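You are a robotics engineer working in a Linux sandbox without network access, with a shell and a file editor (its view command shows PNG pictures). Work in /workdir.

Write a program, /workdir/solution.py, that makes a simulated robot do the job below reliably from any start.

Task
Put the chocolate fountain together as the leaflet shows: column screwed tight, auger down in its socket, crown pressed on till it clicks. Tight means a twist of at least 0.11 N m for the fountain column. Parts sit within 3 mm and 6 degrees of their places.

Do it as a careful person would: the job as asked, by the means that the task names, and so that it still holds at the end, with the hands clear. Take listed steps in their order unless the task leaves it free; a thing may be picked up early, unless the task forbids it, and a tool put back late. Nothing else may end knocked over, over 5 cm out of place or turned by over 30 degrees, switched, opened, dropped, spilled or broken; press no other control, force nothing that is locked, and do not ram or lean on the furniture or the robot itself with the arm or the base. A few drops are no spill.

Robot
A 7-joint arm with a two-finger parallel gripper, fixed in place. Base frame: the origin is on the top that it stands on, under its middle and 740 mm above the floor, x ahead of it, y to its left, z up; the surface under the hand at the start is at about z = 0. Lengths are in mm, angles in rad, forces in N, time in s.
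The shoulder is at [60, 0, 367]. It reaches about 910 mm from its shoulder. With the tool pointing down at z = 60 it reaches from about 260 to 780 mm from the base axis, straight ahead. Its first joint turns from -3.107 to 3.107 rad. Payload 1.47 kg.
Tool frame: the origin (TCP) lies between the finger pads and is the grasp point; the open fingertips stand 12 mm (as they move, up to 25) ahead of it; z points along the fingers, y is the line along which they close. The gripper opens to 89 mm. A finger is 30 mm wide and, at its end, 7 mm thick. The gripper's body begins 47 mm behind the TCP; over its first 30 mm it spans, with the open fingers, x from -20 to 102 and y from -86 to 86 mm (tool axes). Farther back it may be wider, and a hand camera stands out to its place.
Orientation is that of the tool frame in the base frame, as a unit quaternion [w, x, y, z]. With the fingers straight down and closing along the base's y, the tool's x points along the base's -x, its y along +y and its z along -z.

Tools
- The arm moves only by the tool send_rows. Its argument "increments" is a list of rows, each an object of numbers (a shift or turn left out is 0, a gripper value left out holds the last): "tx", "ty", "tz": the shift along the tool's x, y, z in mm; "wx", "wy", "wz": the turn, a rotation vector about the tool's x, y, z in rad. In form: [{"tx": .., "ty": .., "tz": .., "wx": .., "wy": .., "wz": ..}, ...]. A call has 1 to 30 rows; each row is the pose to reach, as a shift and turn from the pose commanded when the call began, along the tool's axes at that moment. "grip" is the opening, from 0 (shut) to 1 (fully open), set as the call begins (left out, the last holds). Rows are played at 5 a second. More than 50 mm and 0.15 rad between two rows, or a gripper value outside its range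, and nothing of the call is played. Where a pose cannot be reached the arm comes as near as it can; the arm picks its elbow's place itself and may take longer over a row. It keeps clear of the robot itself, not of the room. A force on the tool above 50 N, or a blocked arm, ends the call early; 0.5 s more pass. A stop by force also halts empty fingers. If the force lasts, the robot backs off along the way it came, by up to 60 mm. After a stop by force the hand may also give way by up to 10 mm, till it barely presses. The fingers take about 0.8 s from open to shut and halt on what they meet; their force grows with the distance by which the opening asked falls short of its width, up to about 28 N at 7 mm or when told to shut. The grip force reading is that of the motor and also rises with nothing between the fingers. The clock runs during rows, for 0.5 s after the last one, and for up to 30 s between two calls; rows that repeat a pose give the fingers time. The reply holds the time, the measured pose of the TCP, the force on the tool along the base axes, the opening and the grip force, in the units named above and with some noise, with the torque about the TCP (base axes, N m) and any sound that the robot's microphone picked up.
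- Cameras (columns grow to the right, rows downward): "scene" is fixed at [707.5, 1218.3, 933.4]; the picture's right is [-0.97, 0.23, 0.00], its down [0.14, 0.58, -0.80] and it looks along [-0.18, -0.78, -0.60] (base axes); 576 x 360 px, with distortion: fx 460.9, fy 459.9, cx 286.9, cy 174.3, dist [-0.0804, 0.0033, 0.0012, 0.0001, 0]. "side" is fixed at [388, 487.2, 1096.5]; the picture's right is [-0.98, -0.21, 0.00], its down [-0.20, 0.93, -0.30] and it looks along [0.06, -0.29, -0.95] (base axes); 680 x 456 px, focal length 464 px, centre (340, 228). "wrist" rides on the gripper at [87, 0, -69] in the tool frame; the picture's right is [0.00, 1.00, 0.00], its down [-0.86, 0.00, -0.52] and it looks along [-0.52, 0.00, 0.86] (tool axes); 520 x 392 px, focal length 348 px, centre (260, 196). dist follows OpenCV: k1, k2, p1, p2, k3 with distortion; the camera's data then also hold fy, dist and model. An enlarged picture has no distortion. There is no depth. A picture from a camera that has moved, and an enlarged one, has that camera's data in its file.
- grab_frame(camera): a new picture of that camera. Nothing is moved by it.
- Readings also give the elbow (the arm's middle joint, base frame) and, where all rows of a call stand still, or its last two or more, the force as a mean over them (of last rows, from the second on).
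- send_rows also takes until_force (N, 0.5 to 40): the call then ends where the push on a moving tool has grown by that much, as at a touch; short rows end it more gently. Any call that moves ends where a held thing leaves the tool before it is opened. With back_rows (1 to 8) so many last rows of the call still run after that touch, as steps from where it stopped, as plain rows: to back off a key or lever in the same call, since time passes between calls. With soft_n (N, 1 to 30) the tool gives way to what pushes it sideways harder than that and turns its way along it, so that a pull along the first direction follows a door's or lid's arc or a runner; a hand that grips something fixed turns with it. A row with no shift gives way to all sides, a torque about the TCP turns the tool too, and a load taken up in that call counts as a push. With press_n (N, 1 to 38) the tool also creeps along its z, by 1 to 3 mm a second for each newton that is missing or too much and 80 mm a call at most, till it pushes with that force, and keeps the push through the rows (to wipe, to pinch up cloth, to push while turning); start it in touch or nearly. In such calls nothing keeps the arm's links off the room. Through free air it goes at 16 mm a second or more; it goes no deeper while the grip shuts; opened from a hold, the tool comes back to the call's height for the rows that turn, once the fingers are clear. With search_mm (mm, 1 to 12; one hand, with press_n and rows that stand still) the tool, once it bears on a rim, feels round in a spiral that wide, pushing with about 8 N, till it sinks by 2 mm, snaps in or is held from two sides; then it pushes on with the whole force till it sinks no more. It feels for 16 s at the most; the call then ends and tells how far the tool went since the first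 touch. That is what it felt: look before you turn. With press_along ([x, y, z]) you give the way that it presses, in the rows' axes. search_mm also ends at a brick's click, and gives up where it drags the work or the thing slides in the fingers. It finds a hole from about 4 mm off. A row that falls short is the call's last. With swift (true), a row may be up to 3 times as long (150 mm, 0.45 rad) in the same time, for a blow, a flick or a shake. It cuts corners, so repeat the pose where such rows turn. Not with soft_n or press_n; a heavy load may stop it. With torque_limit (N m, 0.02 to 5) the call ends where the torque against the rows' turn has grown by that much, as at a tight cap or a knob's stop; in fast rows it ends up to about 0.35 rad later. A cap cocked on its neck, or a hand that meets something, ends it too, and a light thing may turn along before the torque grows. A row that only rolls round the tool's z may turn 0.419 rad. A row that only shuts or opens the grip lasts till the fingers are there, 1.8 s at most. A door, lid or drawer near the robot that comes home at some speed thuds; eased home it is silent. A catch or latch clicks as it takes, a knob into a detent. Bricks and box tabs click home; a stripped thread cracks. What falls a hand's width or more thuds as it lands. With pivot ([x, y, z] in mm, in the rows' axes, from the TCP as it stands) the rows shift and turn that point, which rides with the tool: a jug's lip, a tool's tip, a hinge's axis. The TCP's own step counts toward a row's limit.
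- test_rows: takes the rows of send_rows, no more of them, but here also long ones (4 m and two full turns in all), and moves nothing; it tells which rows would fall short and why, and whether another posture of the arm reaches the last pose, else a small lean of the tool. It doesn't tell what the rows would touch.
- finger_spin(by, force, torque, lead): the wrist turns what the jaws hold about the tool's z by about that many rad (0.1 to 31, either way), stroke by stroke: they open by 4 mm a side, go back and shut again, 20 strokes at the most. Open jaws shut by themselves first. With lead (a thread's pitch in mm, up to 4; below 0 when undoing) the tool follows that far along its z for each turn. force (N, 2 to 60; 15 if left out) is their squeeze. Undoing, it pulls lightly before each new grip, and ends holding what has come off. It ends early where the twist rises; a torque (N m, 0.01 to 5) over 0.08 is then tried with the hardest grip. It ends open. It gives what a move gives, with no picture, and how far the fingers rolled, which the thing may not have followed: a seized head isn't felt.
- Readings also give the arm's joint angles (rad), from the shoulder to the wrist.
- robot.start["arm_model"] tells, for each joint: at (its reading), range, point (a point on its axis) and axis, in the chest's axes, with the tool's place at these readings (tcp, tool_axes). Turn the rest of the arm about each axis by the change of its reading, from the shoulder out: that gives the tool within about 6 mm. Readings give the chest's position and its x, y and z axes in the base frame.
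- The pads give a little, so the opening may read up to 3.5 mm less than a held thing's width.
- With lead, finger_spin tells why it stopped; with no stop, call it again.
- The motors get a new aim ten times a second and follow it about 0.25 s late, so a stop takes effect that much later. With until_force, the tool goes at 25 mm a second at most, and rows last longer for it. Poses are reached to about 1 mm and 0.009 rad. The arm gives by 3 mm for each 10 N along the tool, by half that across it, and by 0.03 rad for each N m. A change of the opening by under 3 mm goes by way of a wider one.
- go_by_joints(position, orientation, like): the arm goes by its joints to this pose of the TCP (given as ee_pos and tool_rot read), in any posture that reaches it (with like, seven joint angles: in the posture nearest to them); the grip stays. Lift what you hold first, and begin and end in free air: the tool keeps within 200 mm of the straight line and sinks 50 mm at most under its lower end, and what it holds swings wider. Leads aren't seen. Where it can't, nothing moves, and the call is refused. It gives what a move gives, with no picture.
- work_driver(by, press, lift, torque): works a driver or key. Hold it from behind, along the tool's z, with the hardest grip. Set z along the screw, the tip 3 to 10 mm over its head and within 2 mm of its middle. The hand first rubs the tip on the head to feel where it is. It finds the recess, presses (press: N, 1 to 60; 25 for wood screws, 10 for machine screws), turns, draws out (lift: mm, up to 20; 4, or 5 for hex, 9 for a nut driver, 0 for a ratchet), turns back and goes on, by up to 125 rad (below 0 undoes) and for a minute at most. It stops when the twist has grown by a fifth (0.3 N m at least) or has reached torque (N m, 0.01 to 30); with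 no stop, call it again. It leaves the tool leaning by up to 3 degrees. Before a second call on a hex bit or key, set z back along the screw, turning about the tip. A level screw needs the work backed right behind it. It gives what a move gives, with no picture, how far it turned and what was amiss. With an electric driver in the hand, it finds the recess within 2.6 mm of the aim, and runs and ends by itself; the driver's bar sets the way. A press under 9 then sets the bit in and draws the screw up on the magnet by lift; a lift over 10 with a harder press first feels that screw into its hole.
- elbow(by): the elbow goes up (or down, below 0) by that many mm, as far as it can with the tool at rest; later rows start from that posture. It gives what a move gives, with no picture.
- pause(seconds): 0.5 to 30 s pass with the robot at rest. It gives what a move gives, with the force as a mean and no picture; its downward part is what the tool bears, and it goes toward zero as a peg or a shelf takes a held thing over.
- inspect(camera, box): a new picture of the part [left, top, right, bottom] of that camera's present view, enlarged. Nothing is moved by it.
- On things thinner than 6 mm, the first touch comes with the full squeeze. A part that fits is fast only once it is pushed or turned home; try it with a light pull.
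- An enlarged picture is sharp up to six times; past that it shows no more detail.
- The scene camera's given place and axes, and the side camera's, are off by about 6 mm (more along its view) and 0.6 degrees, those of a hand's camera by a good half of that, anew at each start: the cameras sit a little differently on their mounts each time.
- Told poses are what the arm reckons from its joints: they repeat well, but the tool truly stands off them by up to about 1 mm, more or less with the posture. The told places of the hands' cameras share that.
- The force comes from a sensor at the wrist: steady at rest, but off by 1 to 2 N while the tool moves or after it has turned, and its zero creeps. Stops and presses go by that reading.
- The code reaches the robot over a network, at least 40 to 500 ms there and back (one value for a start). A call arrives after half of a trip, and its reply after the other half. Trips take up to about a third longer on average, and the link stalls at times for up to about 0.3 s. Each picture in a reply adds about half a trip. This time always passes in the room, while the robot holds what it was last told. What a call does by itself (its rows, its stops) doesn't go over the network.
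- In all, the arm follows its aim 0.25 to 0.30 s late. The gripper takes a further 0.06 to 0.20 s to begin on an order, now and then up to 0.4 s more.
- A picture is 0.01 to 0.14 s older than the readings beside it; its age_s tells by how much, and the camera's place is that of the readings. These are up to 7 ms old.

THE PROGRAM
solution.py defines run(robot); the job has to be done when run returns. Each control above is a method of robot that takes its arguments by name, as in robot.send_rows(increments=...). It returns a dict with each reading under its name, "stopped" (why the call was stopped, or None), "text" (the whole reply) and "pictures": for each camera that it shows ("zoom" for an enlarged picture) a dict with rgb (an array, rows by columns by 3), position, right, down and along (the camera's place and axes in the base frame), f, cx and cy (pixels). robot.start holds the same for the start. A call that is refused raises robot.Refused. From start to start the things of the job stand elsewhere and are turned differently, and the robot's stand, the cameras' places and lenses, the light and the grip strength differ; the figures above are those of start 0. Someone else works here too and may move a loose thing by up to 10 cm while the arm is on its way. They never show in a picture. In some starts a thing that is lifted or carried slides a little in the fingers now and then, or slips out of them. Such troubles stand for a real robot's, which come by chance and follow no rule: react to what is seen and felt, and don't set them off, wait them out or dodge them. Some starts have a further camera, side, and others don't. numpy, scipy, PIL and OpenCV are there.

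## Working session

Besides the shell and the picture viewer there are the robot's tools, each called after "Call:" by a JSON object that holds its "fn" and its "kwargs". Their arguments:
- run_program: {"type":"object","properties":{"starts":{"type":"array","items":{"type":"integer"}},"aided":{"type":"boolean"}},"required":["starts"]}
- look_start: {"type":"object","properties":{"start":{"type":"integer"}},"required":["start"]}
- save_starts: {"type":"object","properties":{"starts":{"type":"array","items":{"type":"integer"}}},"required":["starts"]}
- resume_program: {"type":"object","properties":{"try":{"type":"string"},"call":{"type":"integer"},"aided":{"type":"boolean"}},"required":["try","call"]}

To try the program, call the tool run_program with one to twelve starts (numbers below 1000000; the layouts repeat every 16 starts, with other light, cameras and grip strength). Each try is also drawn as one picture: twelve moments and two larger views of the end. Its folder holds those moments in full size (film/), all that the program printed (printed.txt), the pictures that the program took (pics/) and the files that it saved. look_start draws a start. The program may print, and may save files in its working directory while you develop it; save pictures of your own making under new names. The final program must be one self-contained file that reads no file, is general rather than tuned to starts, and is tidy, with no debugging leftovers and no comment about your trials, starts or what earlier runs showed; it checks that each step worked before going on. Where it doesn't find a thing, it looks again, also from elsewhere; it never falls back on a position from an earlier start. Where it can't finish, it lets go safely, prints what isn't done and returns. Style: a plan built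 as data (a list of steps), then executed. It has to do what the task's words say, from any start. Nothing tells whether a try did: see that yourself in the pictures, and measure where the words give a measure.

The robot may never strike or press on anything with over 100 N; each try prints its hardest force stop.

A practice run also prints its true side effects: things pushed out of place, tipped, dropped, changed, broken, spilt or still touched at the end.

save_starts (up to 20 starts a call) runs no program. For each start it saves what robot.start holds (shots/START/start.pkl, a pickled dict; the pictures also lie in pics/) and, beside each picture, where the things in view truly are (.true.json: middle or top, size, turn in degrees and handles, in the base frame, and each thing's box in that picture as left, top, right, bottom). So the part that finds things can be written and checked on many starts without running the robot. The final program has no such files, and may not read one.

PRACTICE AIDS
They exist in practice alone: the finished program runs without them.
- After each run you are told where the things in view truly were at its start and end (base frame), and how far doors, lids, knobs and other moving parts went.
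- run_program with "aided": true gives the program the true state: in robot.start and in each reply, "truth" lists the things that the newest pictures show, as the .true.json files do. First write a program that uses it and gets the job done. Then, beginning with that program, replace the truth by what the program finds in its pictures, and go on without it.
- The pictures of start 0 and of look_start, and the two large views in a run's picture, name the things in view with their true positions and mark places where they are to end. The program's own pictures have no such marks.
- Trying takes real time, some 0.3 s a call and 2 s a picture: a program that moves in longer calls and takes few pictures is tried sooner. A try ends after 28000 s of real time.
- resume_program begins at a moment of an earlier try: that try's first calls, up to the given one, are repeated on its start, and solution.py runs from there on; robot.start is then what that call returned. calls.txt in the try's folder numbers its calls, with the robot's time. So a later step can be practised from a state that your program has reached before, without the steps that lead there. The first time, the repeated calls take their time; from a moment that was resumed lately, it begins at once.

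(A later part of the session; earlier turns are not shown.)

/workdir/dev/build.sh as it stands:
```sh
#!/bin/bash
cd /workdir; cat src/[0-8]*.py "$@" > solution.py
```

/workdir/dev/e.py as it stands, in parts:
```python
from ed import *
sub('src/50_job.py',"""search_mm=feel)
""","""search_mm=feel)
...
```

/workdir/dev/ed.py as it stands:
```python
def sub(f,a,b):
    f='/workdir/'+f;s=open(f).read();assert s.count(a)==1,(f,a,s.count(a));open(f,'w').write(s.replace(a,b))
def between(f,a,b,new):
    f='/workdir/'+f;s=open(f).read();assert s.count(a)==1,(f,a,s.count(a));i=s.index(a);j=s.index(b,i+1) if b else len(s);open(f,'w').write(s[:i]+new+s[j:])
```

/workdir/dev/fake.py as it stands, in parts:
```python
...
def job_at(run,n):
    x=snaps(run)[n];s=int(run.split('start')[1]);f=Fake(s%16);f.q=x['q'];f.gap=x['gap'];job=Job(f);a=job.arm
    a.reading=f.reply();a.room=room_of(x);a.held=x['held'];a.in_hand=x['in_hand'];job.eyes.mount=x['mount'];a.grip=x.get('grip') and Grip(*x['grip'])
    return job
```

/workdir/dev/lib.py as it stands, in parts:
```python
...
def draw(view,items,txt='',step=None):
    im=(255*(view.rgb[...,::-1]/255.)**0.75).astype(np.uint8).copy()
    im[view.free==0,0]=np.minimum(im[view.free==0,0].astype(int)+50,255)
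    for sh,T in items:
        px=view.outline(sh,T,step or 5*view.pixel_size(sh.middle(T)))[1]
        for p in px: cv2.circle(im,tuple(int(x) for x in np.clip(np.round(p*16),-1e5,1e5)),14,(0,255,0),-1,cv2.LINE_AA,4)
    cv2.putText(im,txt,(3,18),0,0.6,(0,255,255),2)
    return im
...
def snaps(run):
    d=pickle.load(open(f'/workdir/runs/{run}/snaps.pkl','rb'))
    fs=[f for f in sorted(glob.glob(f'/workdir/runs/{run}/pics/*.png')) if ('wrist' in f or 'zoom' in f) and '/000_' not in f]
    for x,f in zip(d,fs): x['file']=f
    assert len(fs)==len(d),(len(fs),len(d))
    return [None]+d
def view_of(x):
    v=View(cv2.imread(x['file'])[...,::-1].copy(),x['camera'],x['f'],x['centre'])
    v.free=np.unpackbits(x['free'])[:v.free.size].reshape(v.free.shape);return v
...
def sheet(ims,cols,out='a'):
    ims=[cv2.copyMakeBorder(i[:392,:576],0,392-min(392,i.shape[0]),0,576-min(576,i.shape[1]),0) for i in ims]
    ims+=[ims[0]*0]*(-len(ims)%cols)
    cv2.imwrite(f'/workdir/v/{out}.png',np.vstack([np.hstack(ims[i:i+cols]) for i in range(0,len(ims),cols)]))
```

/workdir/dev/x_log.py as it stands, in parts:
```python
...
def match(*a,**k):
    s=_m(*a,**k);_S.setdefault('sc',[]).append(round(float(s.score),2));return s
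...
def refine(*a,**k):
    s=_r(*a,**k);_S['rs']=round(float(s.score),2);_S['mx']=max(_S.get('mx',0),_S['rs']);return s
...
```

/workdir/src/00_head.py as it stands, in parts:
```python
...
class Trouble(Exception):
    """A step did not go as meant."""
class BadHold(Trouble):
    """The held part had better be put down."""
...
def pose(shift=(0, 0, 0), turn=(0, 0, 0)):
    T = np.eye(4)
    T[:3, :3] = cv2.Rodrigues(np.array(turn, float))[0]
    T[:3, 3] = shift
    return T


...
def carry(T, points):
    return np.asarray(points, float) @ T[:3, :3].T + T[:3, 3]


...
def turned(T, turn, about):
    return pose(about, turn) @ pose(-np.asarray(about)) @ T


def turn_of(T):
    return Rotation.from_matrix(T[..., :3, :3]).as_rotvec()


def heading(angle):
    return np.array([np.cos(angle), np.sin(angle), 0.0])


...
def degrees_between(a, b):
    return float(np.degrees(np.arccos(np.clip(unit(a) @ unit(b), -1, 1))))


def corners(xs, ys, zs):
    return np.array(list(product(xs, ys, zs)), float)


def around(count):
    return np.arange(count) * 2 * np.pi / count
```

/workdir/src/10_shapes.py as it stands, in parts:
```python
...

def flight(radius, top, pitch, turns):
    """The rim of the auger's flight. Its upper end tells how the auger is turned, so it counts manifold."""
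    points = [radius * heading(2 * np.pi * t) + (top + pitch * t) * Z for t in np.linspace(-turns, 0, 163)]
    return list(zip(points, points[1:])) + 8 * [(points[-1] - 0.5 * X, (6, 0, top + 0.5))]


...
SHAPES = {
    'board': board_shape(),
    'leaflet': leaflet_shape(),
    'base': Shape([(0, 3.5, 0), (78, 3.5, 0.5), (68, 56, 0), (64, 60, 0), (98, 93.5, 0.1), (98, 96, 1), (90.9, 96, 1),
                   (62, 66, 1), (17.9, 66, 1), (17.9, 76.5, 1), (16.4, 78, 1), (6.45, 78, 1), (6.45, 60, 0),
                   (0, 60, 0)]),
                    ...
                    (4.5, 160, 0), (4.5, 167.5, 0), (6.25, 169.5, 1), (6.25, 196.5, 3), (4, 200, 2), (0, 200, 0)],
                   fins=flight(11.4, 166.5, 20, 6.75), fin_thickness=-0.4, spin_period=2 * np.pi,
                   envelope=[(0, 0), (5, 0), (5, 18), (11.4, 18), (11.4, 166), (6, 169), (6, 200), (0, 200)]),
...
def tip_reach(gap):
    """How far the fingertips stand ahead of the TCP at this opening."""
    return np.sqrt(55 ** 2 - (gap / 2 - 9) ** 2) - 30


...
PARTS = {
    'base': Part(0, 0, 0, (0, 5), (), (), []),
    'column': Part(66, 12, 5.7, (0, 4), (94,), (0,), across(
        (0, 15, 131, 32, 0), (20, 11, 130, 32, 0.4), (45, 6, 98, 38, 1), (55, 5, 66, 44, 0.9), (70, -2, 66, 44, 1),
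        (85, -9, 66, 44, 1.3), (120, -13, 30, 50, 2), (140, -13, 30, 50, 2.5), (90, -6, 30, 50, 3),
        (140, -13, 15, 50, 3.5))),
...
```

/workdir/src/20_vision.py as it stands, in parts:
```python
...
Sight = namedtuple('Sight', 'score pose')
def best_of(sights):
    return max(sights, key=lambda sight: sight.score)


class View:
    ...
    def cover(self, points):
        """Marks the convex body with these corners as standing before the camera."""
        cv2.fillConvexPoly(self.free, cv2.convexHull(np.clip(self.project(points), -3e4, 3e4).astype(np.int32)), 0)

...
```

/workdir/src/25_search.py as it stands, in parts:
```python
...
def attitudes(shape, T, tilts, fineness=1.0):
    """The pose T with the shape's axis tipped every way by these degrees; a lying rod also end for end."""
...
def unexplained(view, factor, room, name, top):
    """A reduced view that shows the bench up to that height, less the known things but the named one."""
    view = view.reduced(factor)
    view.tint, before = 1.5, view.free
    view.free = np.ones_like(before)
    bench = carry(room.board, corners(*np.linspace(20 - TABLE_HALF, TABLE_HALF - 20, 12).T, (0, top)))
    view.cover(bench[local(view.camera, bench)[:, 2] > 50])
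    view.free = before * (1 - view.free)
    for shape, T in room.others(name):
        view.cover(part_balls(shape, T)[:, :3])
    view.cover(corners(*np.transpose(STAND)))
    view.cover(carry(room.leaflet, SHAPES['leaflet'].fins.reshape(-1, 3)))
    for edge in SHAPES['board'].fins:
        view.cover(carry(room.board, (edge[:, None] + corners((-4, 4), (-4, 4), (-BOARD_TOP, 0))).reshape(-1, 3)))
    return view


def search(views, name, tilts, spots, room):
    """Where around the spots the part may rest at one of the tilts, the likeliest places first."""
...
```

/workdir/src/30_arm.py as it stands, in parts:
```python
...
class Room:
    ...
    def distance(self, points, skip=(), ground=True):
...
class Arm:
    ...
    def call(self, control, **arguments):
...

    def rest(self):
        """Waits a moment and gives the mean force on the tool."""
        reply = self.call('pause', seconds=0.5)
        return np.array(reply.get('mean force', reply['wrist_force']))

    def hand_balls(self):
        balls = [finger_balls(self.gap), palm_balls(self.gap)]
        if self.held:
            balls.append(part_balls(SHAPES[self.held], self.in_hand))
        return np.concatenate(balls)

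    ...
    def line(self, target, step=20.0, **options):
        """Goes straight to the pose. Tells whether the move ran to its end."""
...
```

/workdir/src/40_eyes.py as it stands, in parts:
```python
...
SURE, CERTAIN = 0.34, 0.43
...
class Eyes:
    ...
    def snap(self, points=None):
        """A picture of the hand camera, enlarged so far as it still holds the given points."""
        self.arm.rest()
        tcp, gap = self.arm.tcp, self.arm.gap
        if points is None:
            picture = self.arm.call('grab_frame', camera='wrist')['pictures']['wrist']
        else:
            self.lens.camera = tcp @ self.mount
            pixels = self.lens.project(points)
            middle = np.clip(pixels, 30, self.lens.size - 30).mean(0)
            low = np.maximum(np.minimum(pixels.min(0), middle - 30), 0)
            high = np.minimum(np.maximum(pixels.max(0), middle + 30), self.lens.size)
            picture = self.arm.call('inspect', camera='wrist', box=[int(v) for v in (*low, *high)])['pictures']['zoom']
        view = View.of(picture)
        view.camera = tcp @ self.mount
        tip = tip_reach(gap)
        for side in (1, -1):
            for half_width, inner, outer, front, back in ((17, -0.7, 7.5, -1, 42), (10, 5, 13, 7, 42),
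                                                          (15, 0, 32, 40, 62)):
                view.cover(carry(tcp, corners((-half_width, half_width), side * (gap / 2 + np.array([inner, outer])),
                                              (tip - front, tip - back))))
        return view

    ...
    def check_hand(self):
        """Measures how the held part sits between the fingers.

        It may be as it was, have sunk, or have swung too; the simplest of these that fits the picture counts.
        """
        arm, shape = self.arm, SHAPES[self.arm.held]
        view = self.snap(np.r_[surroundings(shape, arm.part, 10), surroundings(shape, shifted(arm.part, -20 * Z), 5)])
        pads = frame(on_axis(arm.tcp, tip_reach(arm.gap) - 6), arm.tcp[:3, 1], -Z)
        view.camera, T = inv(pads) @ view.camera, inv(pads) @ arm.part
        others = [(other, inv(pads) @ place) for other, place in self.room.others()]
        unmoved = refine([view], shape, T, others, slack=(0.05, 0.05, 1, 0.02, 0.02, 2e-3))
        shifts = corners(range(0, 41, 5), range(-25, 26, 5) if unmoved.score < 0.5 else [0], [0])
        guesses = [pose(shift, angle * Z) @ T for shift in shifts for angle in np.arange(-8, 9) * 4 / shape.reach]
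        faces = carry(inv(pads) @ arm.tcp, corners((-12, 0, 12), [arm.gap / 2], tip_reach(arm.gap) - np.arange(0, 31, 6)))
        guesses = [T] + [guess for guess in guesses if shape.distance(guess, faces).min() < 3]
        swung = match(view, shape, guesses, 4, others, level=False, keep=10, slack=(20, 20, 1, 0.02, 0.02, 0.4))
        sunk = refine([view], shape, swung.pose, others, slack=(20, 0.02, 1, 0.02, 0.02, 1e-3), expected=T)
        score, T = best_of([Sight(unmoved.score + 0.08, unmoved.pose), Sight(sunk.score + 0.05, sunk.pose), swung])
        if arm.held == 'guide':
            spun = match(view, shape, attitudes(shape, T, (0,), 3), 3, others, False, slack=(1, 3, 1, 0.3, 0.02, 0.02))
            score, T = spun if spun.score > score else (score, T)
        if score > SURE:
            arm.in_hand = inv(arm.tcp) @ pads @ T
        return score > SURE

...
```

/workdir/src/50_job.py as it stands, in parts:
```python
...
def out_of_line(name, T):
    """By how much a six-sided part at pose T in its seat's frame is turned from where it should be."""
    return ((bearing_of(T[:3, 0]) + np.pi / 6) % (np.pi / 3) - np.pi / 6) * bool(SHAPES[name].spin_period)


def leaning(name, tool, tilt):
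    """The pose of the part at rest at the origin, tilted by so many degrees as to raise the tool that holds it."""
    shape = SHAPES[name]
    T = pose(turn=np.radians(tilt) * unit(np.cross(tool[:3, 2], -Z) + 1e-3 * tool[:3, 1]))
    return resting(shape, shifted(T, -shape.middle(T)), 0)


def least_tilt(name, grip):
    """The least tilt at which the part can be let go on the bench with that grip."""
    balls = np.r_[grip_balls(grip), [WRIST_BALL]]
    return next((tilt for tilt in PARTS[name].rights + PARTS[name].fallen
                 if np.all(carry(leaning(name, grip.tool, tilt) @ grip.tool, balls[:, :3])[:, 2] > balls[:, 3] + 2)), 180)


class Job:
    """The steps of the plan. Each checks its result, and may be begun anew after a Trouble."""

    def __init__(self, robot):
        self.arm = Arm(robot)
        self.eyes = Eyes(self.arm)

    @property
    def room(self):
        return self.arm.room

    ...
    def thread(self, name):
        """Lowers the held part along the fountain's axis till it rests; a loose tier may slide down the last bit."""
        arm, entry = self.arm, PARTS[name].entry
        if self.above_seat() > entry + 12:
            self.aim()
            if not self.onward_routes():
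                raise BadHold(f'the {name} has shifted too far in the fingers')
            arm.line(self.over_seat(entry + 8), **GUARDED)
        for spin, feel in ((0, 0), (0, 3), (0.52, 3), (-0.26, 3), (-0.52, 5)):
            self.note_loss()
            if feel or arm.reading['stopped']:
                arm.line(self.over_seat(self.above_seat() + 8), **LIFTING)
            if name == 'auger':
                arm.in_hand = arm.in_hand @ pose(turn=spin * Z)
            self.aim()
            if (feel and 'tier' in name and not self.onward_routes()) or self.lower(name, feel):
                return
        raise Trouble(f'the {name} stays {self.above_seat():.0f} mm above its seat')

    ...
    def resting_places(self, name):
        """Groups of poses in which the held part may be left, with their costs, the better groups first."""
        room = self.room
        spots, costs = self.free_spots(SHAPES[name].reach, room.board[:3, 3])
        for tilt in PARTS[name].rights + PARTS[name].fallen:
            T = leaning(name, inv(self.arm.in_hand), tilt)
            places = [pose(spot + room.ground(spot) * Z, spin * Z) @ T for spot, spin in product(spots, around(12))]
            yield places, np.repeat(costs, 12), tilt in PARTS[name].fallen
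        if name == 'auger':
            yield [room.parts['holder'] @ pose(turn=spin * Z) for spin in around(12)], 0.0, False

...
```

View /workdir/v/a.png

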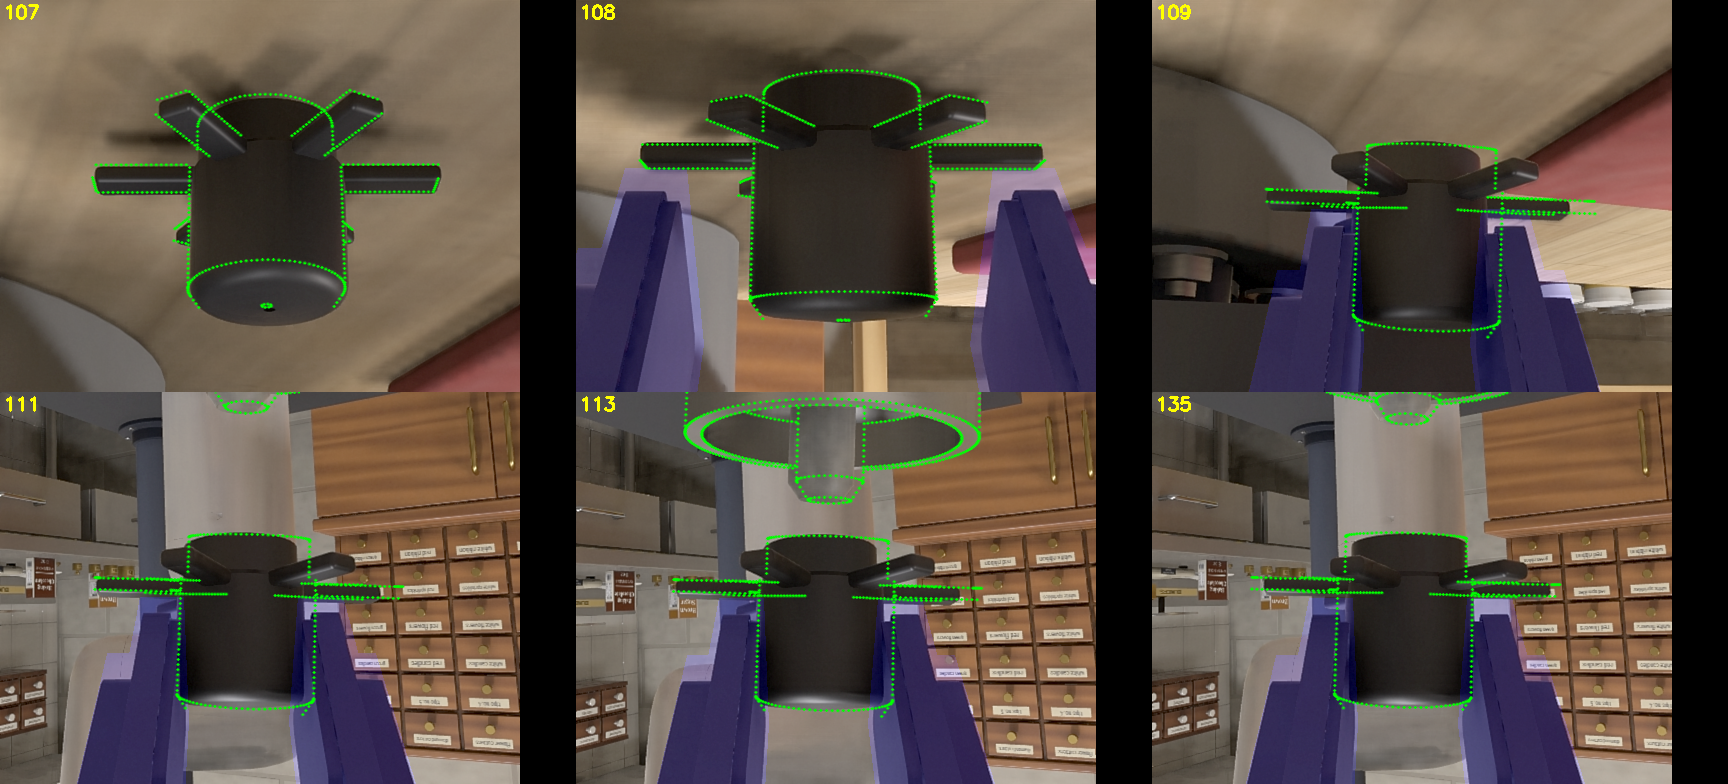

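```bash
cd /workdir/dev && cat t17.py && cat > e1.py <<'EOF'
from ed import *
sub('src/40_eyes.py', """        unmoved = refine([view], shape, T, others, slack=(0.05, 0.05, 1, 0.02, 0.02, 2e-3))
""", """        unmoved = best_of(refine([view], shape, rolled, others, slack=(0.05, 0.05, 1, 0.02, 0.02, 2e-3))
                          for rolled in (attitudes(shape, T, (0,), 3) if arm.held == 'guide' else [T]))
""")
sub('src/50_job.py', """        raise Trouble(f'the {name} stays {self""", """        raise BadHold(f'the {name} stays {self""")
EOF
python3 e1.py
cat > t22.py <<'EOF'
from fake import *
import re
runs=[r.split('/')[-2] for r in sorted(glob.glob('/workdir/runs/*/snaps.pkl')) if int(r.split('/')[-2][:3])>=int(sys.argv[1])]
ims=[]
for run in runs:
    try: S=snaps(run)
    except Exception as e: continue
    L=open(f'/workdir/runs/{run}/log.txt').read().split('\n')
    for i,l in enumerate(L):
        if 'picked guide' in l and 'hand#' in L[i+1]:
            n=int(re.search(r'hand#(\d+)',L[i+1])[1]);job=job_at(run,n);x=S[n]
            T=x['tcp'];q=Rotation.from_matrix(T[:3,:3]).as_quat();job.arm.reading.update(ee_pos=T[:3,3],tool_rot=[q[3],*q[:3]])
            job.eyes.snap=lambda p=None:view_of(x)
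            b=job.arm.in_hand;ok=job.eyes.check_hand();d=inv(b)@job.arm.in_hand
            print(run,n,l.split('None')[1],ok,d[:3,3].round(1),'tilt %.1f'%degrees_between(d[:3,2],Z),'spin %.0f'%np.degrees(out_of_line('guide',d)))
            if 'lean 0' not in l and 'lean -0' not in l: ims.append(draw(view_of(x),[(SHAPES['guide'],T@job.arm.in_hand)],run))
if ims: sheet(ims[-9:],3)
EOF
python3 t22.py 27
```

```text
from fake import *
import re
# replay the in-hand checks of a run
for run in sys.argv[1:]:
    L=open(f'../runs/{run}/log.txt').read();S=snaps(run);cur=None;last=None
    for m in re.finditer(r'(picked)|hand#(\d+) (.*)',L):
        if m[1]: cur=None;continue
        n=int(m[2]);x=S[n];x['grip']=None
        f=Fake(0);job=Job(f);a=job.arm;a.room=room_of(x);a.held=x['held'];job.eyes.mount=x['mount']
        q=Rotation.from_matrix(x['tcp'][:3,:3]).as_quat();a.reading=dict(ee_pos=x['tcp'][:3,3],tool_rot=[q[3],*q[:3]],finger_gap=x['gap'])
        first=cur is None
        a.in_hand=b=x['in_hand'] if cur is None else cur
        job.eyes.snap=lambda *_:view_of(x)
        import lib;sc=[];_r=lib.refine
        def rf(*a,**k): s=_r(*a,**k);sc.append(s.score);return s
        lib.refine=rf;ok=job.eyes.check_hand();lib.refine=_r;cur=a.in_hand
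        sh=SHAPES[a.held];d=sh.middle(cur)-sh.middle(b);w=np.degrees(turn_of(cur@inv(b)))
        if len(sc)<12 or first and a.held=='auger' or norm(d)>0.6 or norm(w)>1 or sc[0]<0.33: print(run[4:],n,a.held,ok,np.array([sc[0],max(sc[1:])]),len(sc),d,w.round(1))
027_start104 107  lean -0 gap 24.8 True [-0.   0.   0.4] tilt 0.0 spin 0
027_start109 104  lean 20 gap 23.9 True [ 0.   0.2 -0. ] tilt 0.2 spin 0
027_start96 100  lean 20 gap 23.9 True [-0.2 -0.1  0.1] tilt 0.1 spin -0
027_start99 125  lean -0 gap 23.9 True [-0.2  0.3  0. ] tilt 0.2 spin 0
028_start101 110  lean 0 gap 25.0 True [-0.1 -0.   0.4] tilt 0.1 spin -0
028_start102 126  lean 20 gap 24.1 True [ 0.1  0.2 -0.3] tilt 0.5 spin 0
028_start107 105  lean 20 gap 24.0 True [-0.2 -0.   0.1] tilt 0.2 spin 1
028_start119 102  lean 20 gap 24.8 True [ 0.6  1.9 -0.4] tilt 0.3 spin -0
028_start122 107  lean 0 gap 23.9 True [-0.2 -0.2  0. ] tilt 0.0 spin 1
028_start124 143  lean 40 gap 23.7 True [-0.3 -0.7  0.7] tilt 6.0 spin -3
029_start132 136  lean 20 gap 24.1 True [0.1 0.  0. ] tilt 0.0 spin 0
029_start133 105  lean 0 gap 24.1 True [ 0.6 -0.3  0. ] tilt 0.9 spin -1
029_start137 109  lean 0 gap 24.0 True [-0.  0.  0.] tilt 0.0 spin 0
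029_start138 103  lean 0 gap 24.0 True [0.2 0.3 0.5] tilt 0.0 spin 1
029_start143 119  lean -0 gap 23.9 True [-0.1  0.1  0. ] tilt 0.4 spin -1
030_start129 108  lean -0 gap 23.9 True [0.1 0.1 0. ] tilt 0.2 spin 0
030_start130 116  lean -21 gap 24.0 True [-0.7 -0.4  0.3] tilt 0.0 spin -1
030_start132 101  lean 20 gap 24.1 True [-0.1  0.   0.6] tilt 0.2 spin 1
030_start142 101  lean 20 gap 24.1 True [-0.4  0.2  0. ] tilt 0.3 spin 0
030_start147 101  lean -0 gap 24.0 True [ 0.2 -0.2 -0. ] tilt 0.2 spin 0
030_start152 104  lean -0 gap 24.8 True [-0.  -0.7 -0. ] tilt 0.3 spin 0
030_start157 129  lean 20 gap 23.9 True [-0.   0.5  0. ] tilt 0.1 spin -0
031_start150 109  lean -0 gap 24.1 True [-0.1 -0.1  0. ] tilt 0.2 spin 0
031_start160 101  lean 20 gap 24.0 True [-0.1  0.   0.1] tilt 0.2 spin -0
031_start161 138  lean 20 gap 24.0 True [ 0.1 -0.   0. ] tilt 0.1 spin -0
031_start163 101  lean -0 gap 24.1 True [-0.  -0.1 -0. ] tilt 0.2 spin -0
031_start164 101  lean 20 gap 24.1 True [0.1 0.  0. ] tilt 0.0 spin 0
031_start165 101  lean -0 gap 23.9 True [ 0.4 -0.3 -0. ] tilt 0.1 spin -1
031_start167 109  lean 20 gap 24.9 True [ 0.5 -0.8  0.1] tilt 0.3 spin -1
032_start162 107  lean -20 gap 24.0 True [ 0.1 -0.   1.4] tilt 0.1 spin -1
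032_start166 109  lean 20 gap 24.1 True [ 0.5  1.7 -0.7] tilt 0.6 spin 1
032_start168 140  lean -0 gap 24.8 True [ 0.  -0.2  0.5] tilt 0.1 spin 0
032_start169 101  lean 0 gap 24.0 True [-0.6  0.4 -0. ] tilt 0.1 spin 1
032_start170 108  lean 0 gap 24.2 True [-0.2 -0.3 -0. ] tilt 0.1 spin 0
032_start171 101  lean 20 gap 24.0 True [ 0.1  0.  -0.3] tilt 0.0 spin 0
032_start172 109  lean 40 gap 23.2 True [-1.8 -8.9  1.1] tilt 14.4 spin -0
032_start172 189  lean 0 gap 24.8 True [-0.4 -0.3  0. ] tilt 0.0 spin 0
032_start173 102  lean 20 gap 23.9 True [-0.   0.3  0. ] tilt 0.1 spin -0
032_start173 109  lean 20 gap 23.9 True [-0.3  0.2 -0.2] tilt 0.1 spin 1
032_start174 118  lean 20 gap 24.0 True [-0.1 -0.   0. ] tilt 0.4 spin 0
032_start175 103  lean -0 gap 24.1 True [-0.3  0.5 -0. ] tilt 0.1 spin -1
```

View /workdir/v/a.png

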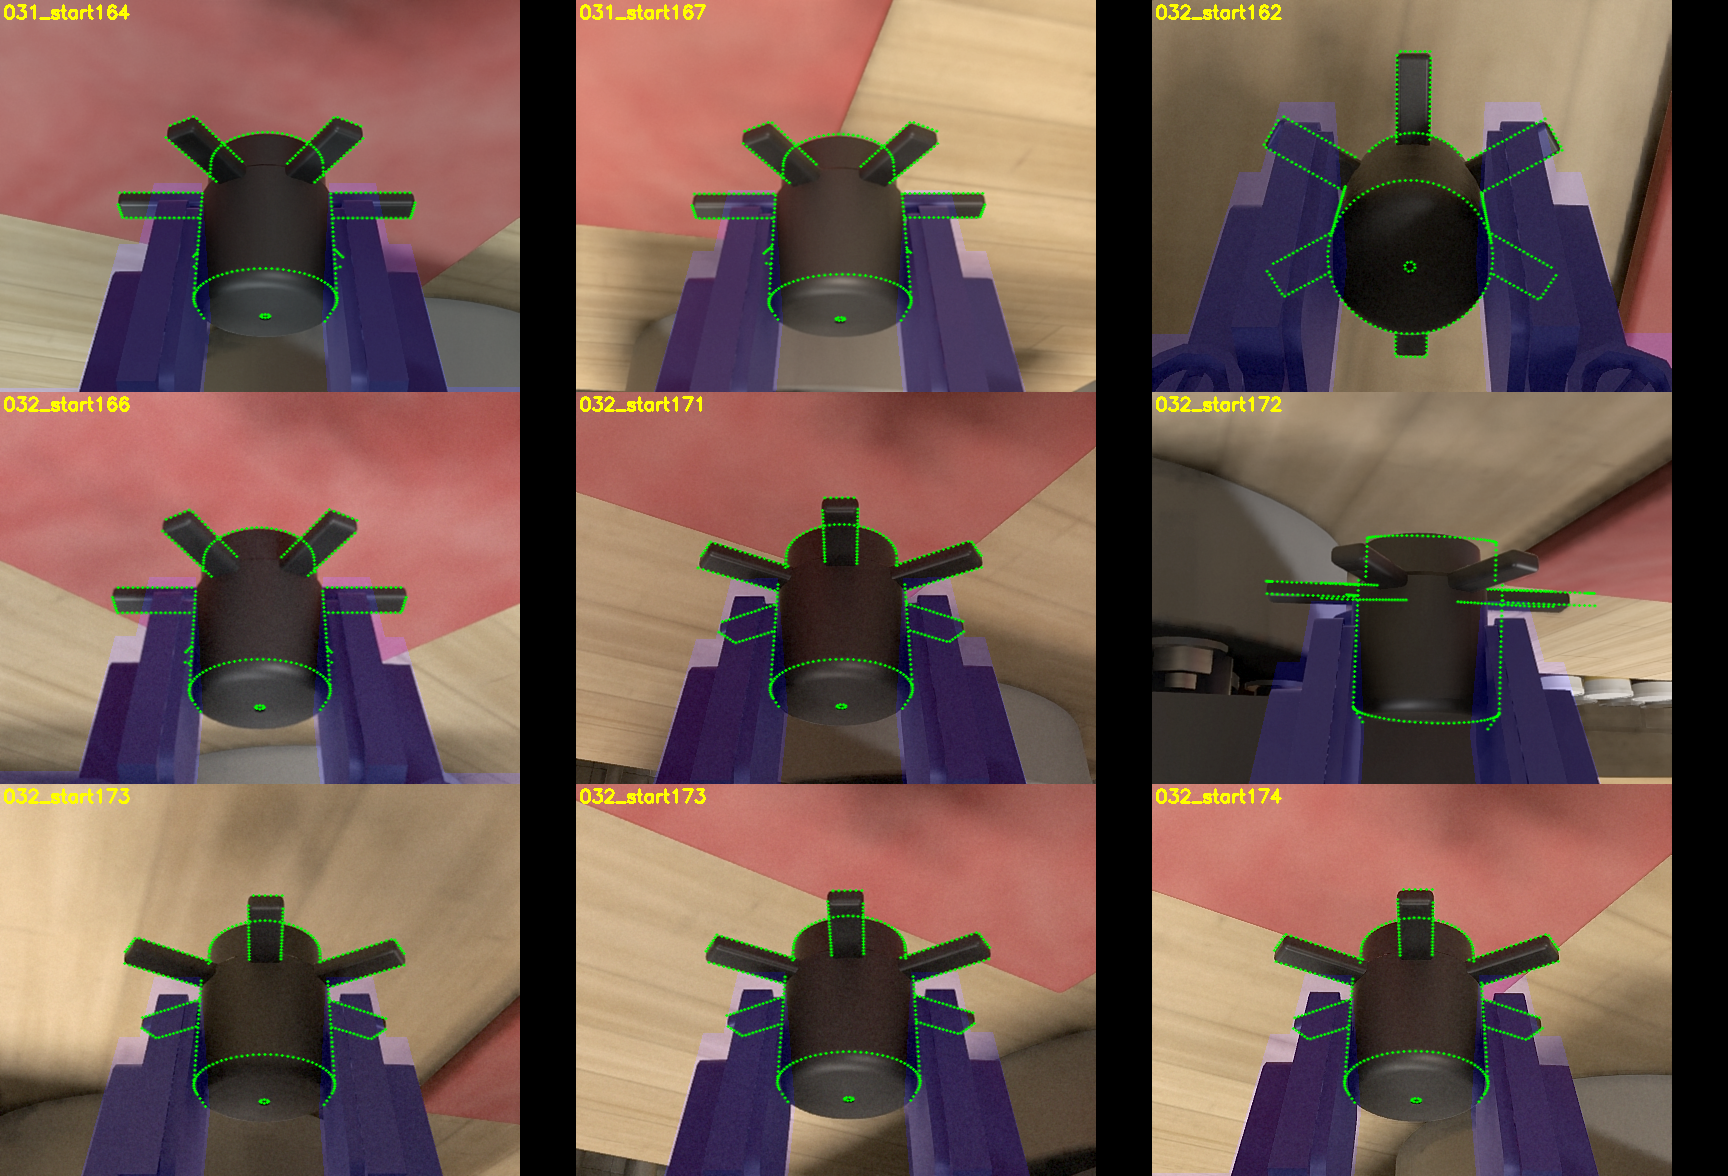

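```bash
cd /workdir/dev && cat > t23.py <<'EOF'
from fake import *
ims=[]
for run,n in (('032_start172',109),('028_start124',143)):
    S=snaps(run);x=S[n];v=view_of(x);sh=SHAPES['guide'];T=x['tcp']@x['in_hand']
    print(x['in_hand'].round(2), (inv(x['grip'][0])).round(2))
    s=refine([v],sh,T,slack=(.01,.01,.01,1e-4,1e-4,1e-4));ims.append(draw(v,[(sh,T)],'%.2f'%s.score))
    s=match(v,sh,attitudes(sh,T,(0,4,8),2),4,level=False,keep=20,slack=(3,3,3,.2,.2,.2));d=inv(T)@s.pose;print(s.score,d[:3,3],np.degrees(d[:2,2]),np.degrees(out_of_line('guide',d)),np.degrees(turn_of(inv(x['tcp'])@s.pose@inv(T)@x['tcp'])))
    ims.append(draw(v,[(sh,s.pose)],'%.2f'%s.score))
    ims.append(draw(v,[],'')); 
sheet(ims,3)
EOF
python3 t23.py
```

```text
[[ 0.   -0.77 -0.64 21.56]
 [-1.   -0.   -0.    0.06]
 [-0.    0.64 -0.77 35.75]
 [ 0.    0.    0.    1.  ]] [[-0.77 -0.   -0.64 21.82]
 [ 0.    1.    0.    0.  ]
 [ 0.64 -0.   -0.77 36.13]
 [ 0.    0.    0.    1.  ]]
0.6109212401182853 [-0.23  2.13 -0.54] [ 1.02 -1.47] -4.320089740030956 [-35.93  -1.86 -42.54]
[[ 0.66 -0.39 -0.64 21.02]
 [-0.5  -0.86  0.   -0.85]
 [-0.55  0.32 -0.77 36.38]
 [ 0.    0.    0.    1.  ]] [[-0.77 -0.   -0.64 21.82]
 [ 0.    1.    0.    0.  ]
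 [ 0.64 -0.   -0.77 36.13]
 [ 0.    0.    0.    1.  ]]
0.6652888659457904 [-0.37 -0.69  0.68] [ 5.28 -2.92] -2.534223729406651 [-34.38  -5.41 -46.07]
```

View /workdir/v/a.png

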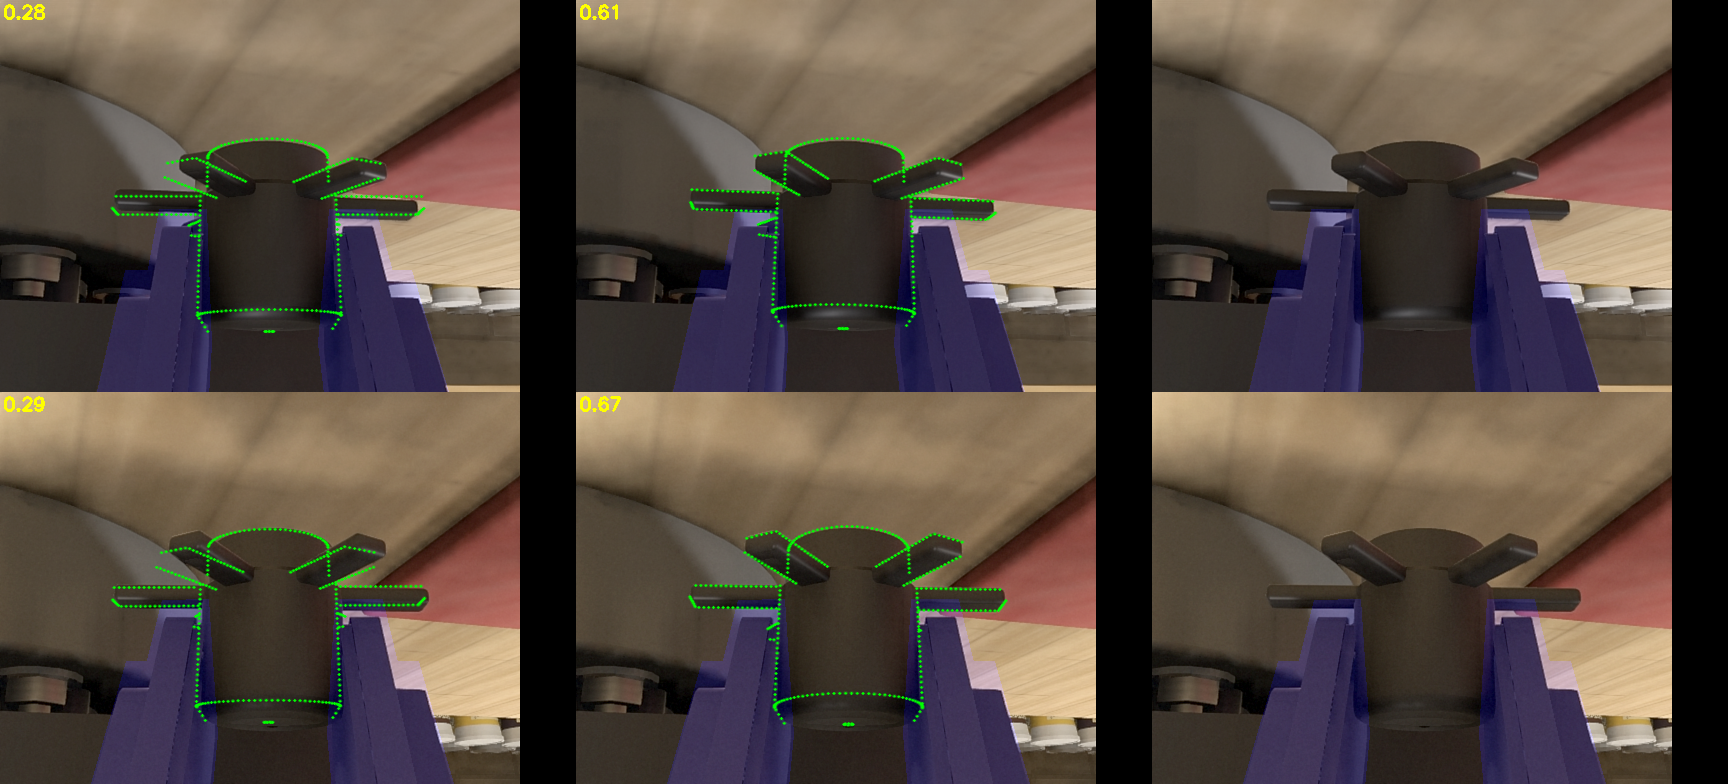

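```bash
cd /workdir/dev && cat > e1.py <<'EOF'
from ed import *
sub('src/40_eyes.py', """        unmoved = best_of(refine([view], shape, rolled, others, slack=(0.05, 0.05, 1, 0.02, 0.02, 2e-3))
                          for rolled in (attitudes(shape, T, (0,), 3) if arm.held == 'guide' else [T]))
""","""        unmoved = refine([view], shape, T, others, slack=(0.05, 0.05, 1, 0.02, 0.02, 2e-3))
""")
between('src/40_eyes.py', """            spun = match(view, shape, attitudes""", """        if score > SURE:
            arm.in_hand""", """            rolled = [match(view, shape, attitudes(shape, guess, (0,), 3), 3, others, level=False,
                            slack=(2, 3, 1, 0.3, 0.04, 0.04)) for guess in (T, unmoved.pose)]
            score, T = best_of([Sight(score, T), *rolled])
""")
EOF
python3 e1.py; python3 t22.py 27 | grep -v "tilt 0\.[0-3]"; sed -n '/== lower the auger/,/== put on the large/p' ../runs/032_start168/log.txt | cut -c1-190 | sed 's/send_rows stopped in row//; s/None \[\] //'
```

```text
028_start102 126  lean 20 gap 24.1 True [ 0.1  0.2 -0.3] tilt 0.5 spin 0
028_start124 143  lean 40 gap 23.7 True [-0.3 -0.7  0.7] tilt 6.0 spin -3
029_start133 105  lean 0 gap 24.1 True [ 0.5 -0.2  0. ] tilt 0.4 spin -1
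029_start143 119  lean -0 gap 23.9 True [-0.1  0.1  0. ] tilt 0.4 spin -1
032_start166 109  lean 20 gap 24.1 True [ 0.5  1.7 -0.7] tilt 0.6 spin 1
032_start172 109  lean 40 gap 23.2 True [-0.2  2.1 -0.6] tilt 1.8 spin -4
032_start174 118  lean 20 gap 24.0 True [-0.1 -0.   0. ] tilt 0.4 spin 0
 251.2 == lower the auger into its socket call 123
 262.8  plate#32 [ 496.9 -202.9    9.2] ax[ 0.1 -0. ] t0.1 yaw-88
 266.5  spot#33 auger 0.65 [ 664.5 -329.5  109.8] ax[-0.8  0.1] t0.8 yaw-179 d [0.2 0.  0. ]
 273.0  flight#34 0.62 [ 665.8 -329.7    9.9] ax[-0.8  0.1] t0.8 yaw-179
 276.4  spot#35 auger 0.59 [ 664.6 -330.5  109.5] ax[0.1 0.3] t0.3 yaw180 d [ 0.1 -1.  -0.3]
 285.4  spot#36 auger 0.54 [ 664.6 -330.4  109.5] ax[-0.   0.4] t0.4 yaw-179 d [0.  0.1 0. ]
 289.8  picked auger None lean 0 gap 12.0
 290.8  hand#37 True 0.53 d [-0.1 -0.   0. ] [-0.  -0.1  0. ] y0.1 gap 12.0
 299.5   call 154 send_rows None thud [] [598.6, -36.1, 488.5] F [0.0, -0.2, 0.1] M [0.03, 0.01, 0.01] gap 0.0 
 300.4   joints off [0.32, 0.24, 0.06, -0.37, -0.02, 0.13, 0.38]
 300.4   call 155 go_by_joints the held thing left the tool [597.8, -41.2, 488.0] F [0.1, -2.8, 0.6] M [0.28, 0.01, 0.01] gap 0.0 
 309.6  plate#38 [ 496.9 -202.9    9.2] ax[ 0.1 -0. ] t0.1 yaw-89
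 312.5  spot#39 auger 0.13 [594.8 -20.8 100. ] ax[0.6 4. ] t4.0 yaw-159 d [-3.2 20.4  0. ]
 315.5  search auger (0, 3) 1 [(0.16, array([599., -59., 100.])), (0.13, array([569., -42., 100.]))] 2s
 315.5  search auger (90,) 1 [(0.44, array([509.,  12.,  11.])), (0.43, array([509.,  12.,  10.]))] 5s
 325.2  spot#41 auger 0.52 [510.6  12.3  11.4] ax[-50.5  27. ] t90.4 yaw-117 d [1.6 0.3 0.5]
 331.8  flight#43 0.52 [598.8 -34.9  12.2] ax[-50.5  27. ] t90.4 yaw-93
 336.9  spot#44 auger 0.58 [509.2  13.6  13.4] ax[-50.6  26.9] t92.2 yaw-112 d [-1.3  1.4  2. ]
 345.8  spot#45 auger 0.55 [512.   13.3  13.6] ax[-50.8  26.6] t90.9 yaw3 d [ 2.7 -0.3  0.2]
 352.8  picked auger None lean 80 gap 12.5
 353.8  hand#46 True 0.44 d [ 0.  -2.9 -0.1] [-0.4  0.1 -0.7] y-2.5 gap 12.5
 364.2  fount#47 True 0.0 d [0. 0. 0.]
 365.4  hand#48 True 0.44 d [-3.6  1.2 16.6] [-0.1 -6.4  0.3] y-1.2 gap 12.5
 372.0  fount#49 True 0.0 d [0. 0. 0.]
 373.1  hand#50 True 0.44 d [-0.  -0.1  0. ] [-0.2 -0.  -0. ] y-1.3 gap 12.5
 380.0   call 215  4: TOUCH [497.1, -186.4, 416.3] F [0.2, 0.3, 0.6] M [-0.01, -0.02, -0.02] gap 12.5 
 380.0  lower ('auger', 0) False 151.1
 382.1  fount#51 True 0.0 d [0. 0. 0.]
 383.2  hand#52 True 0.46 d [-0.   0.   0.1] [-0.1 -0.  -0. ] y-1.3 gap 12.5
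 390.3   call 226  6: TOUCH [497.0, -187.7, 414.0] F [-0.3, -1.6, 0.3] M [-0.2, 0.1, -0.06] gap 12.5 
 402.9   call 227 send_rows None [497.0, -186.9, 334.6] F [-0.5, -0.6, 0.1] M [0.01, 0.04, 0.03] gap 12.5 
 402.9  lower ('auger', 3) False 69.5
 404.9  fount#53 True 0.0 d [0. 0. 0.]
 406.1  hand#54 True 0.48 d [-0.6 -0.8 -7.4] [ 0.1  3.1 -0.3] y-2.0 gap 12.5
 420.8   call 237  17: TOUCH [504.6, -188.5, 278.1] F [-0.3, 0.1, 0.6] M [0.03, 0.09, -0.03] gap 12.5 
 438.0   call 238 send_rows None [502.4, -187.0, 277.4] F [2.1, -2.8, 3.4] M [-0.24, 0.02, 0.02] gap 12.5 
 438.0  lower ('auger', 3) False 15.0
 440.0  fount#55 True 0.42 d [-0.6  0.3  0. ]
 441.2  hand#56 False 0.25 d [0. 0. 0.] [0. 0. 0.] y-1.2 gap 12.5
 447.0   call 247  7: TOUCH [500.4, -187.8, 277.5] F [-0.9, -0.2, 1.2] M [-0.07, 0.14, 0.01] gap 12.5 
 464.2   call 248 send_rows None [498.6, -187.2, 277.3] F [1.5, 2.0, 6.5] M [0.09, 0.14, 0.04] gap 12.5 
 464.2  lower ('auger', 3) False 14.6
 466.2  fount#57 True 0.47 d [-0.1 -0.4  0. ]
 467.4  hand#58 False 0.24 d [0. 0. 0.] [-0. -0. -0.] y-1.2 gap 12.5
 475.8   call 257  16: TOUCH [491.6, -187.9, 264.4] F [-0.1, -0.9, -0.1] M [-0.1, -0.06, 0.03] gap 12.5 
 475.8  lower ('auger', 5) True 1.7
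 493.3  measure#62 auger True [0.76, 0.73, 0.46, 0.5] 0.51 [-0.1  0.1 -0.1] ax[-0.1 -0. ] t0.1 yaw14 base [ 496.5 -202.5    9.1] ax[ 0.1 -0. ] t0.1 yaw-89
 493.3 == put on the large tier call 270
```

```bash
cd /workdir && dev/build.sh && awk 'length>120{print FILENAME": "FNR": "$0}' src/*.py; python3 - <<'EOF'
import ast,re,collections
s=open('/workdir/solution.py').read();t=ast.parse(s)
names=collections.Counter(re.findall(r'[A-Za-z_]\w*',s))
for n in ast.walk(t):
    if isinstance(n,(ast.FunctionDef,ast.ClassDef)) and names[n.name]<2: print('unused',n.name)
    if isinstance(n,ast.Name) and isinstance(n.ctx,ast.Store) and names[n.id]<2: print('unused var',n.id)
    if isinstance(n,ast.alias) and names[(n.asname or n.name)]<2: print('unused import',n.name)
    if isinstance(n,ast.FunctionDef):
        st={x.id for x in ast.walk(n) if isinstance(x,ast.Name) and isinstance(x.ctx,ast.Store)}|{a.arg for a in n.args.args}
        ld={x.id for x in ast.walk(n) if isinstance(x,ast.Name) and isinstance(x.ctx,ast.Load)}
        if st-ld-{'_'}: print(n.name,st-ld)
EOF
grep -n "rest()" src/*.py
```

```text
src/10_shapes.py: 147:     'lying auger': Shape([(0, 0, 0), (4.5, 0, 0.1), (4.5, 200, 0.1), (0, 200, 0)], fins=flight(11.4, 166.5, 20, 6.75)[:-8]),
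src/25_search.py: 51:     belt = carry(base, [[(79.2 - 0.19 * h) * heading(angle) + h * Z for angle in around(360)] for h in range(20, 33, 2)])
src/30_arm.py: 260:             return self.line(self.tcp @ pose(shift / 2, turn / 2), step, **options) and self.line(target, step, **options)
src/40_eyes.py: 232:         faces = carry(inv(pads) @ arm.tcp, corners((-12, 0, 12), [arm.gap / 2], tip_reach(arm.gap) - np.arange(0, 31, 6)))
src/50_job.py: 43:                  if np.all(carry(leaning(name, grip.tool, tilt) @ grip.tool, balls[:, :3])[:, 2] > balls[:, 3] + 2)), 180)
src/40_eyes.py:25:        self.arm.rest()
```

```bash
cd /workdir/dev && cat > e1.py <<'EOF'
from ed import *
sub('src/10_shapes.py', """(0, 200, 0)], fins=flight(11.4, 166.5, 20, 6.75)[:-8]),""", """(0, 200, 0)],
                         fins=flight(11.4, 166.5, 20, 6.75, 0)),""")
sub('src/10_shapes.py', """fins=flight(11.4, 166.5, 20, 6.75), fin""", """fins=flight(11.4, 166.5, 20, 6.75, 8), fin""")
sub('src/10_shapes.py', """def flight(radius, top, pitch, turns):
    \"\"\"The rim of the auger's flight. Its upper end tells how the auger is turned, so it counts manifold.\"\"\"""",
"""def flight(radius, top, pitch, turns, end_weight):
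    \"\"\"The rim of the auger's flight, and its upper end, which tells how the auger is turned.\"\"\"""")
sub('src/10_shapes.py', "+ 8 * [(points[-1]", "+ end_weight * [(points[-1]")
sub('src/25_search.py', """    belt = carry(base, [[(79.2 - 0.19 * h) * heading(angle) + h * Z for angle in around(360)] for h in range(20, 33, 2)])""",
"""    belt = carry(base, [[(79.2 - 0.19 * h) * heading(angle) + h * Z for angle in around(360)]
                        for h in range(20, 33, 2)])""")
sub('src/30_arm.py', """            return self.line(self.tcp @ pose(shift / 2, turn / 2), step, **options) and self.line(target, step, **options)""",
"""            return all(self.line(T, step, **options) for T in (self.tcp @ pose(shift / 2, turn / 2), target))""")
sub('src/40_eyes.py', """        faces = carry(inv(pads) @ arm.tcp, corners((-12, 0, 12), [arm.gap / 2], tip_reach(arm.gap) - np.arange(0, 31, 6)))
        guesses = [T] + [guess for guess in guesses if shape.distance(guess, faces).min() < 3]""",
"""        pad = carry(arm.tcp, corners((-12, 0, 12), [arm.gap / 2], tip_reach(arm.gap) - np.arange(0, 31, 6)))
        guesses = [T] + [guess for guess in guesses if shape.distance(pads @ guess, pad).min() < 3]""")
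between('src/50_job.py', """    return next((tilt for tilt in PARTS""", """

class Job""", """    for tilt in PARTS[name].rights + PARTS[name].fallen:
        if np.all(carry(leaning(name, grip.tool, tilt) @ grip.tool, balls[:, :3])[:, 2] > balls[:, 3] + 2):
            return tilt
    return 180
""")
between('src/30_arm.py', "    def rest(self):", "    def hand_balls", "")
sub('src/40_eyes.py', """        \"\"\"A picture of the hand camera, enlarged so far as it still holds the given points.\"\"\"
        self.arm.rest()""", """        \"\"\"A picture of the hand camera at rest, enlarged so far as it still holds the given points.\"\"\"
        self.arm.call('pause', seconds=0.5)""")
sub('src/25_search.py', """    view.cover(carry(room.leaflet, SHAPES['leaflet'].fins.reshape(-1, 3)))
""", """    if room.leaflet is not None:
        view.cover(carry(room.leaflet, SHAPES['leaflet'].fins.reshape(-1, 3)))
""")
EOF
python3 e1.py; cat > t24.py <<'EOF'
from lib import *
import re
for f in sorted(glob.glob('/workdir/runs/*/log.txt')):
    run=f.split('/')[-2]
    if int(run[:3])<int(sys.argv[1]): continue
    L=open(f).read().split('\n');base=None;tp=None
    for l in L:
        m=re.search(r'calib.*?\] \[.*?\] \[ *(\S+) +(\S+)',l)
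        if m: base=np.array([float(m[1]),float(m[2])])
        m=re.search(r'picked (.*) None lean (\S+)',l)
        if m: tp=float(l[:6]);name=m[1];lean=m[2]
        if tp and ('left the tool' in l or 'thud' in l or 'slipped' in l):
            m=re.search(r'\[(-?[\d.]+), (-?[\d.]+), (-?[\d.]+)\] F',l)
            p=np.array([float(v) for v in m.groups()]) if m else None
            print(run[4:],name,lean,'t %.0f'%(float(l[:6])-tp),'' if p is None else 'r %.0f z %.0f'%(norm(p[:2]-base),p[2]),end=' | ');tp=None
EOF
python3 t24.py 26
```

```text
start102 crown 0 t 4 r 250 z 78 | start102 crown 0 t 6 r 234 z 337 | start99 auger 20 t 91 r 319 z 95 | start99 small tier 0 t 6 r 232 z 357 | start99 small tier -0 t 77 r 197 z 81 | start101 auger 20 t 138 r 286 z 97 | start102 auger 20 t 106 r 376 z 103 | start102 medium tier 30 t 9 r 225 z 271 | start124 auger 20 t 10 r 245 z 380 | start124 large tier 45 t 6 r 276 z 150 | start129 auger -20 t 8 r 216 z 271 | start130 auger 20 t 9 r 177 z 447 | start137 medium tier 30 t 11 r 194 z 356 | start143 crown 20 t 11 r 224 z 345 | start150 medium tier 30 t 26 r 2 z 250 | start157 auger 0 t 9 r 161 z 285 | start157 large tier 45 t 106 r 336 z 90 | start161 auger 0 t 8 r 216 z 362 | start161 medium tier 30 t 72 r 186 z 99 | start161 crown 20 t 8 r 189 z 307 | start167 small tier 20 t 9 r 217 z 287 | start167 small tier 20 t 5 r 217 z 204 | start168 auger 0 t 10 r 196 z 488 | start168 medium tier 30 t 46 r 355 z 98 | start168 medium tier 30 t 106 r 208 z 87 | start170 large tier -45 t 92 r 203 z 79 | start170 small tier 0 t 6 r 178 z 214 | start172 crown -0 t 8 r 183 z 357 | start173 guide 20 t 8 r 207 z 131 | start174 medium tier 30 t 80 r 176 z 97 | 
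```

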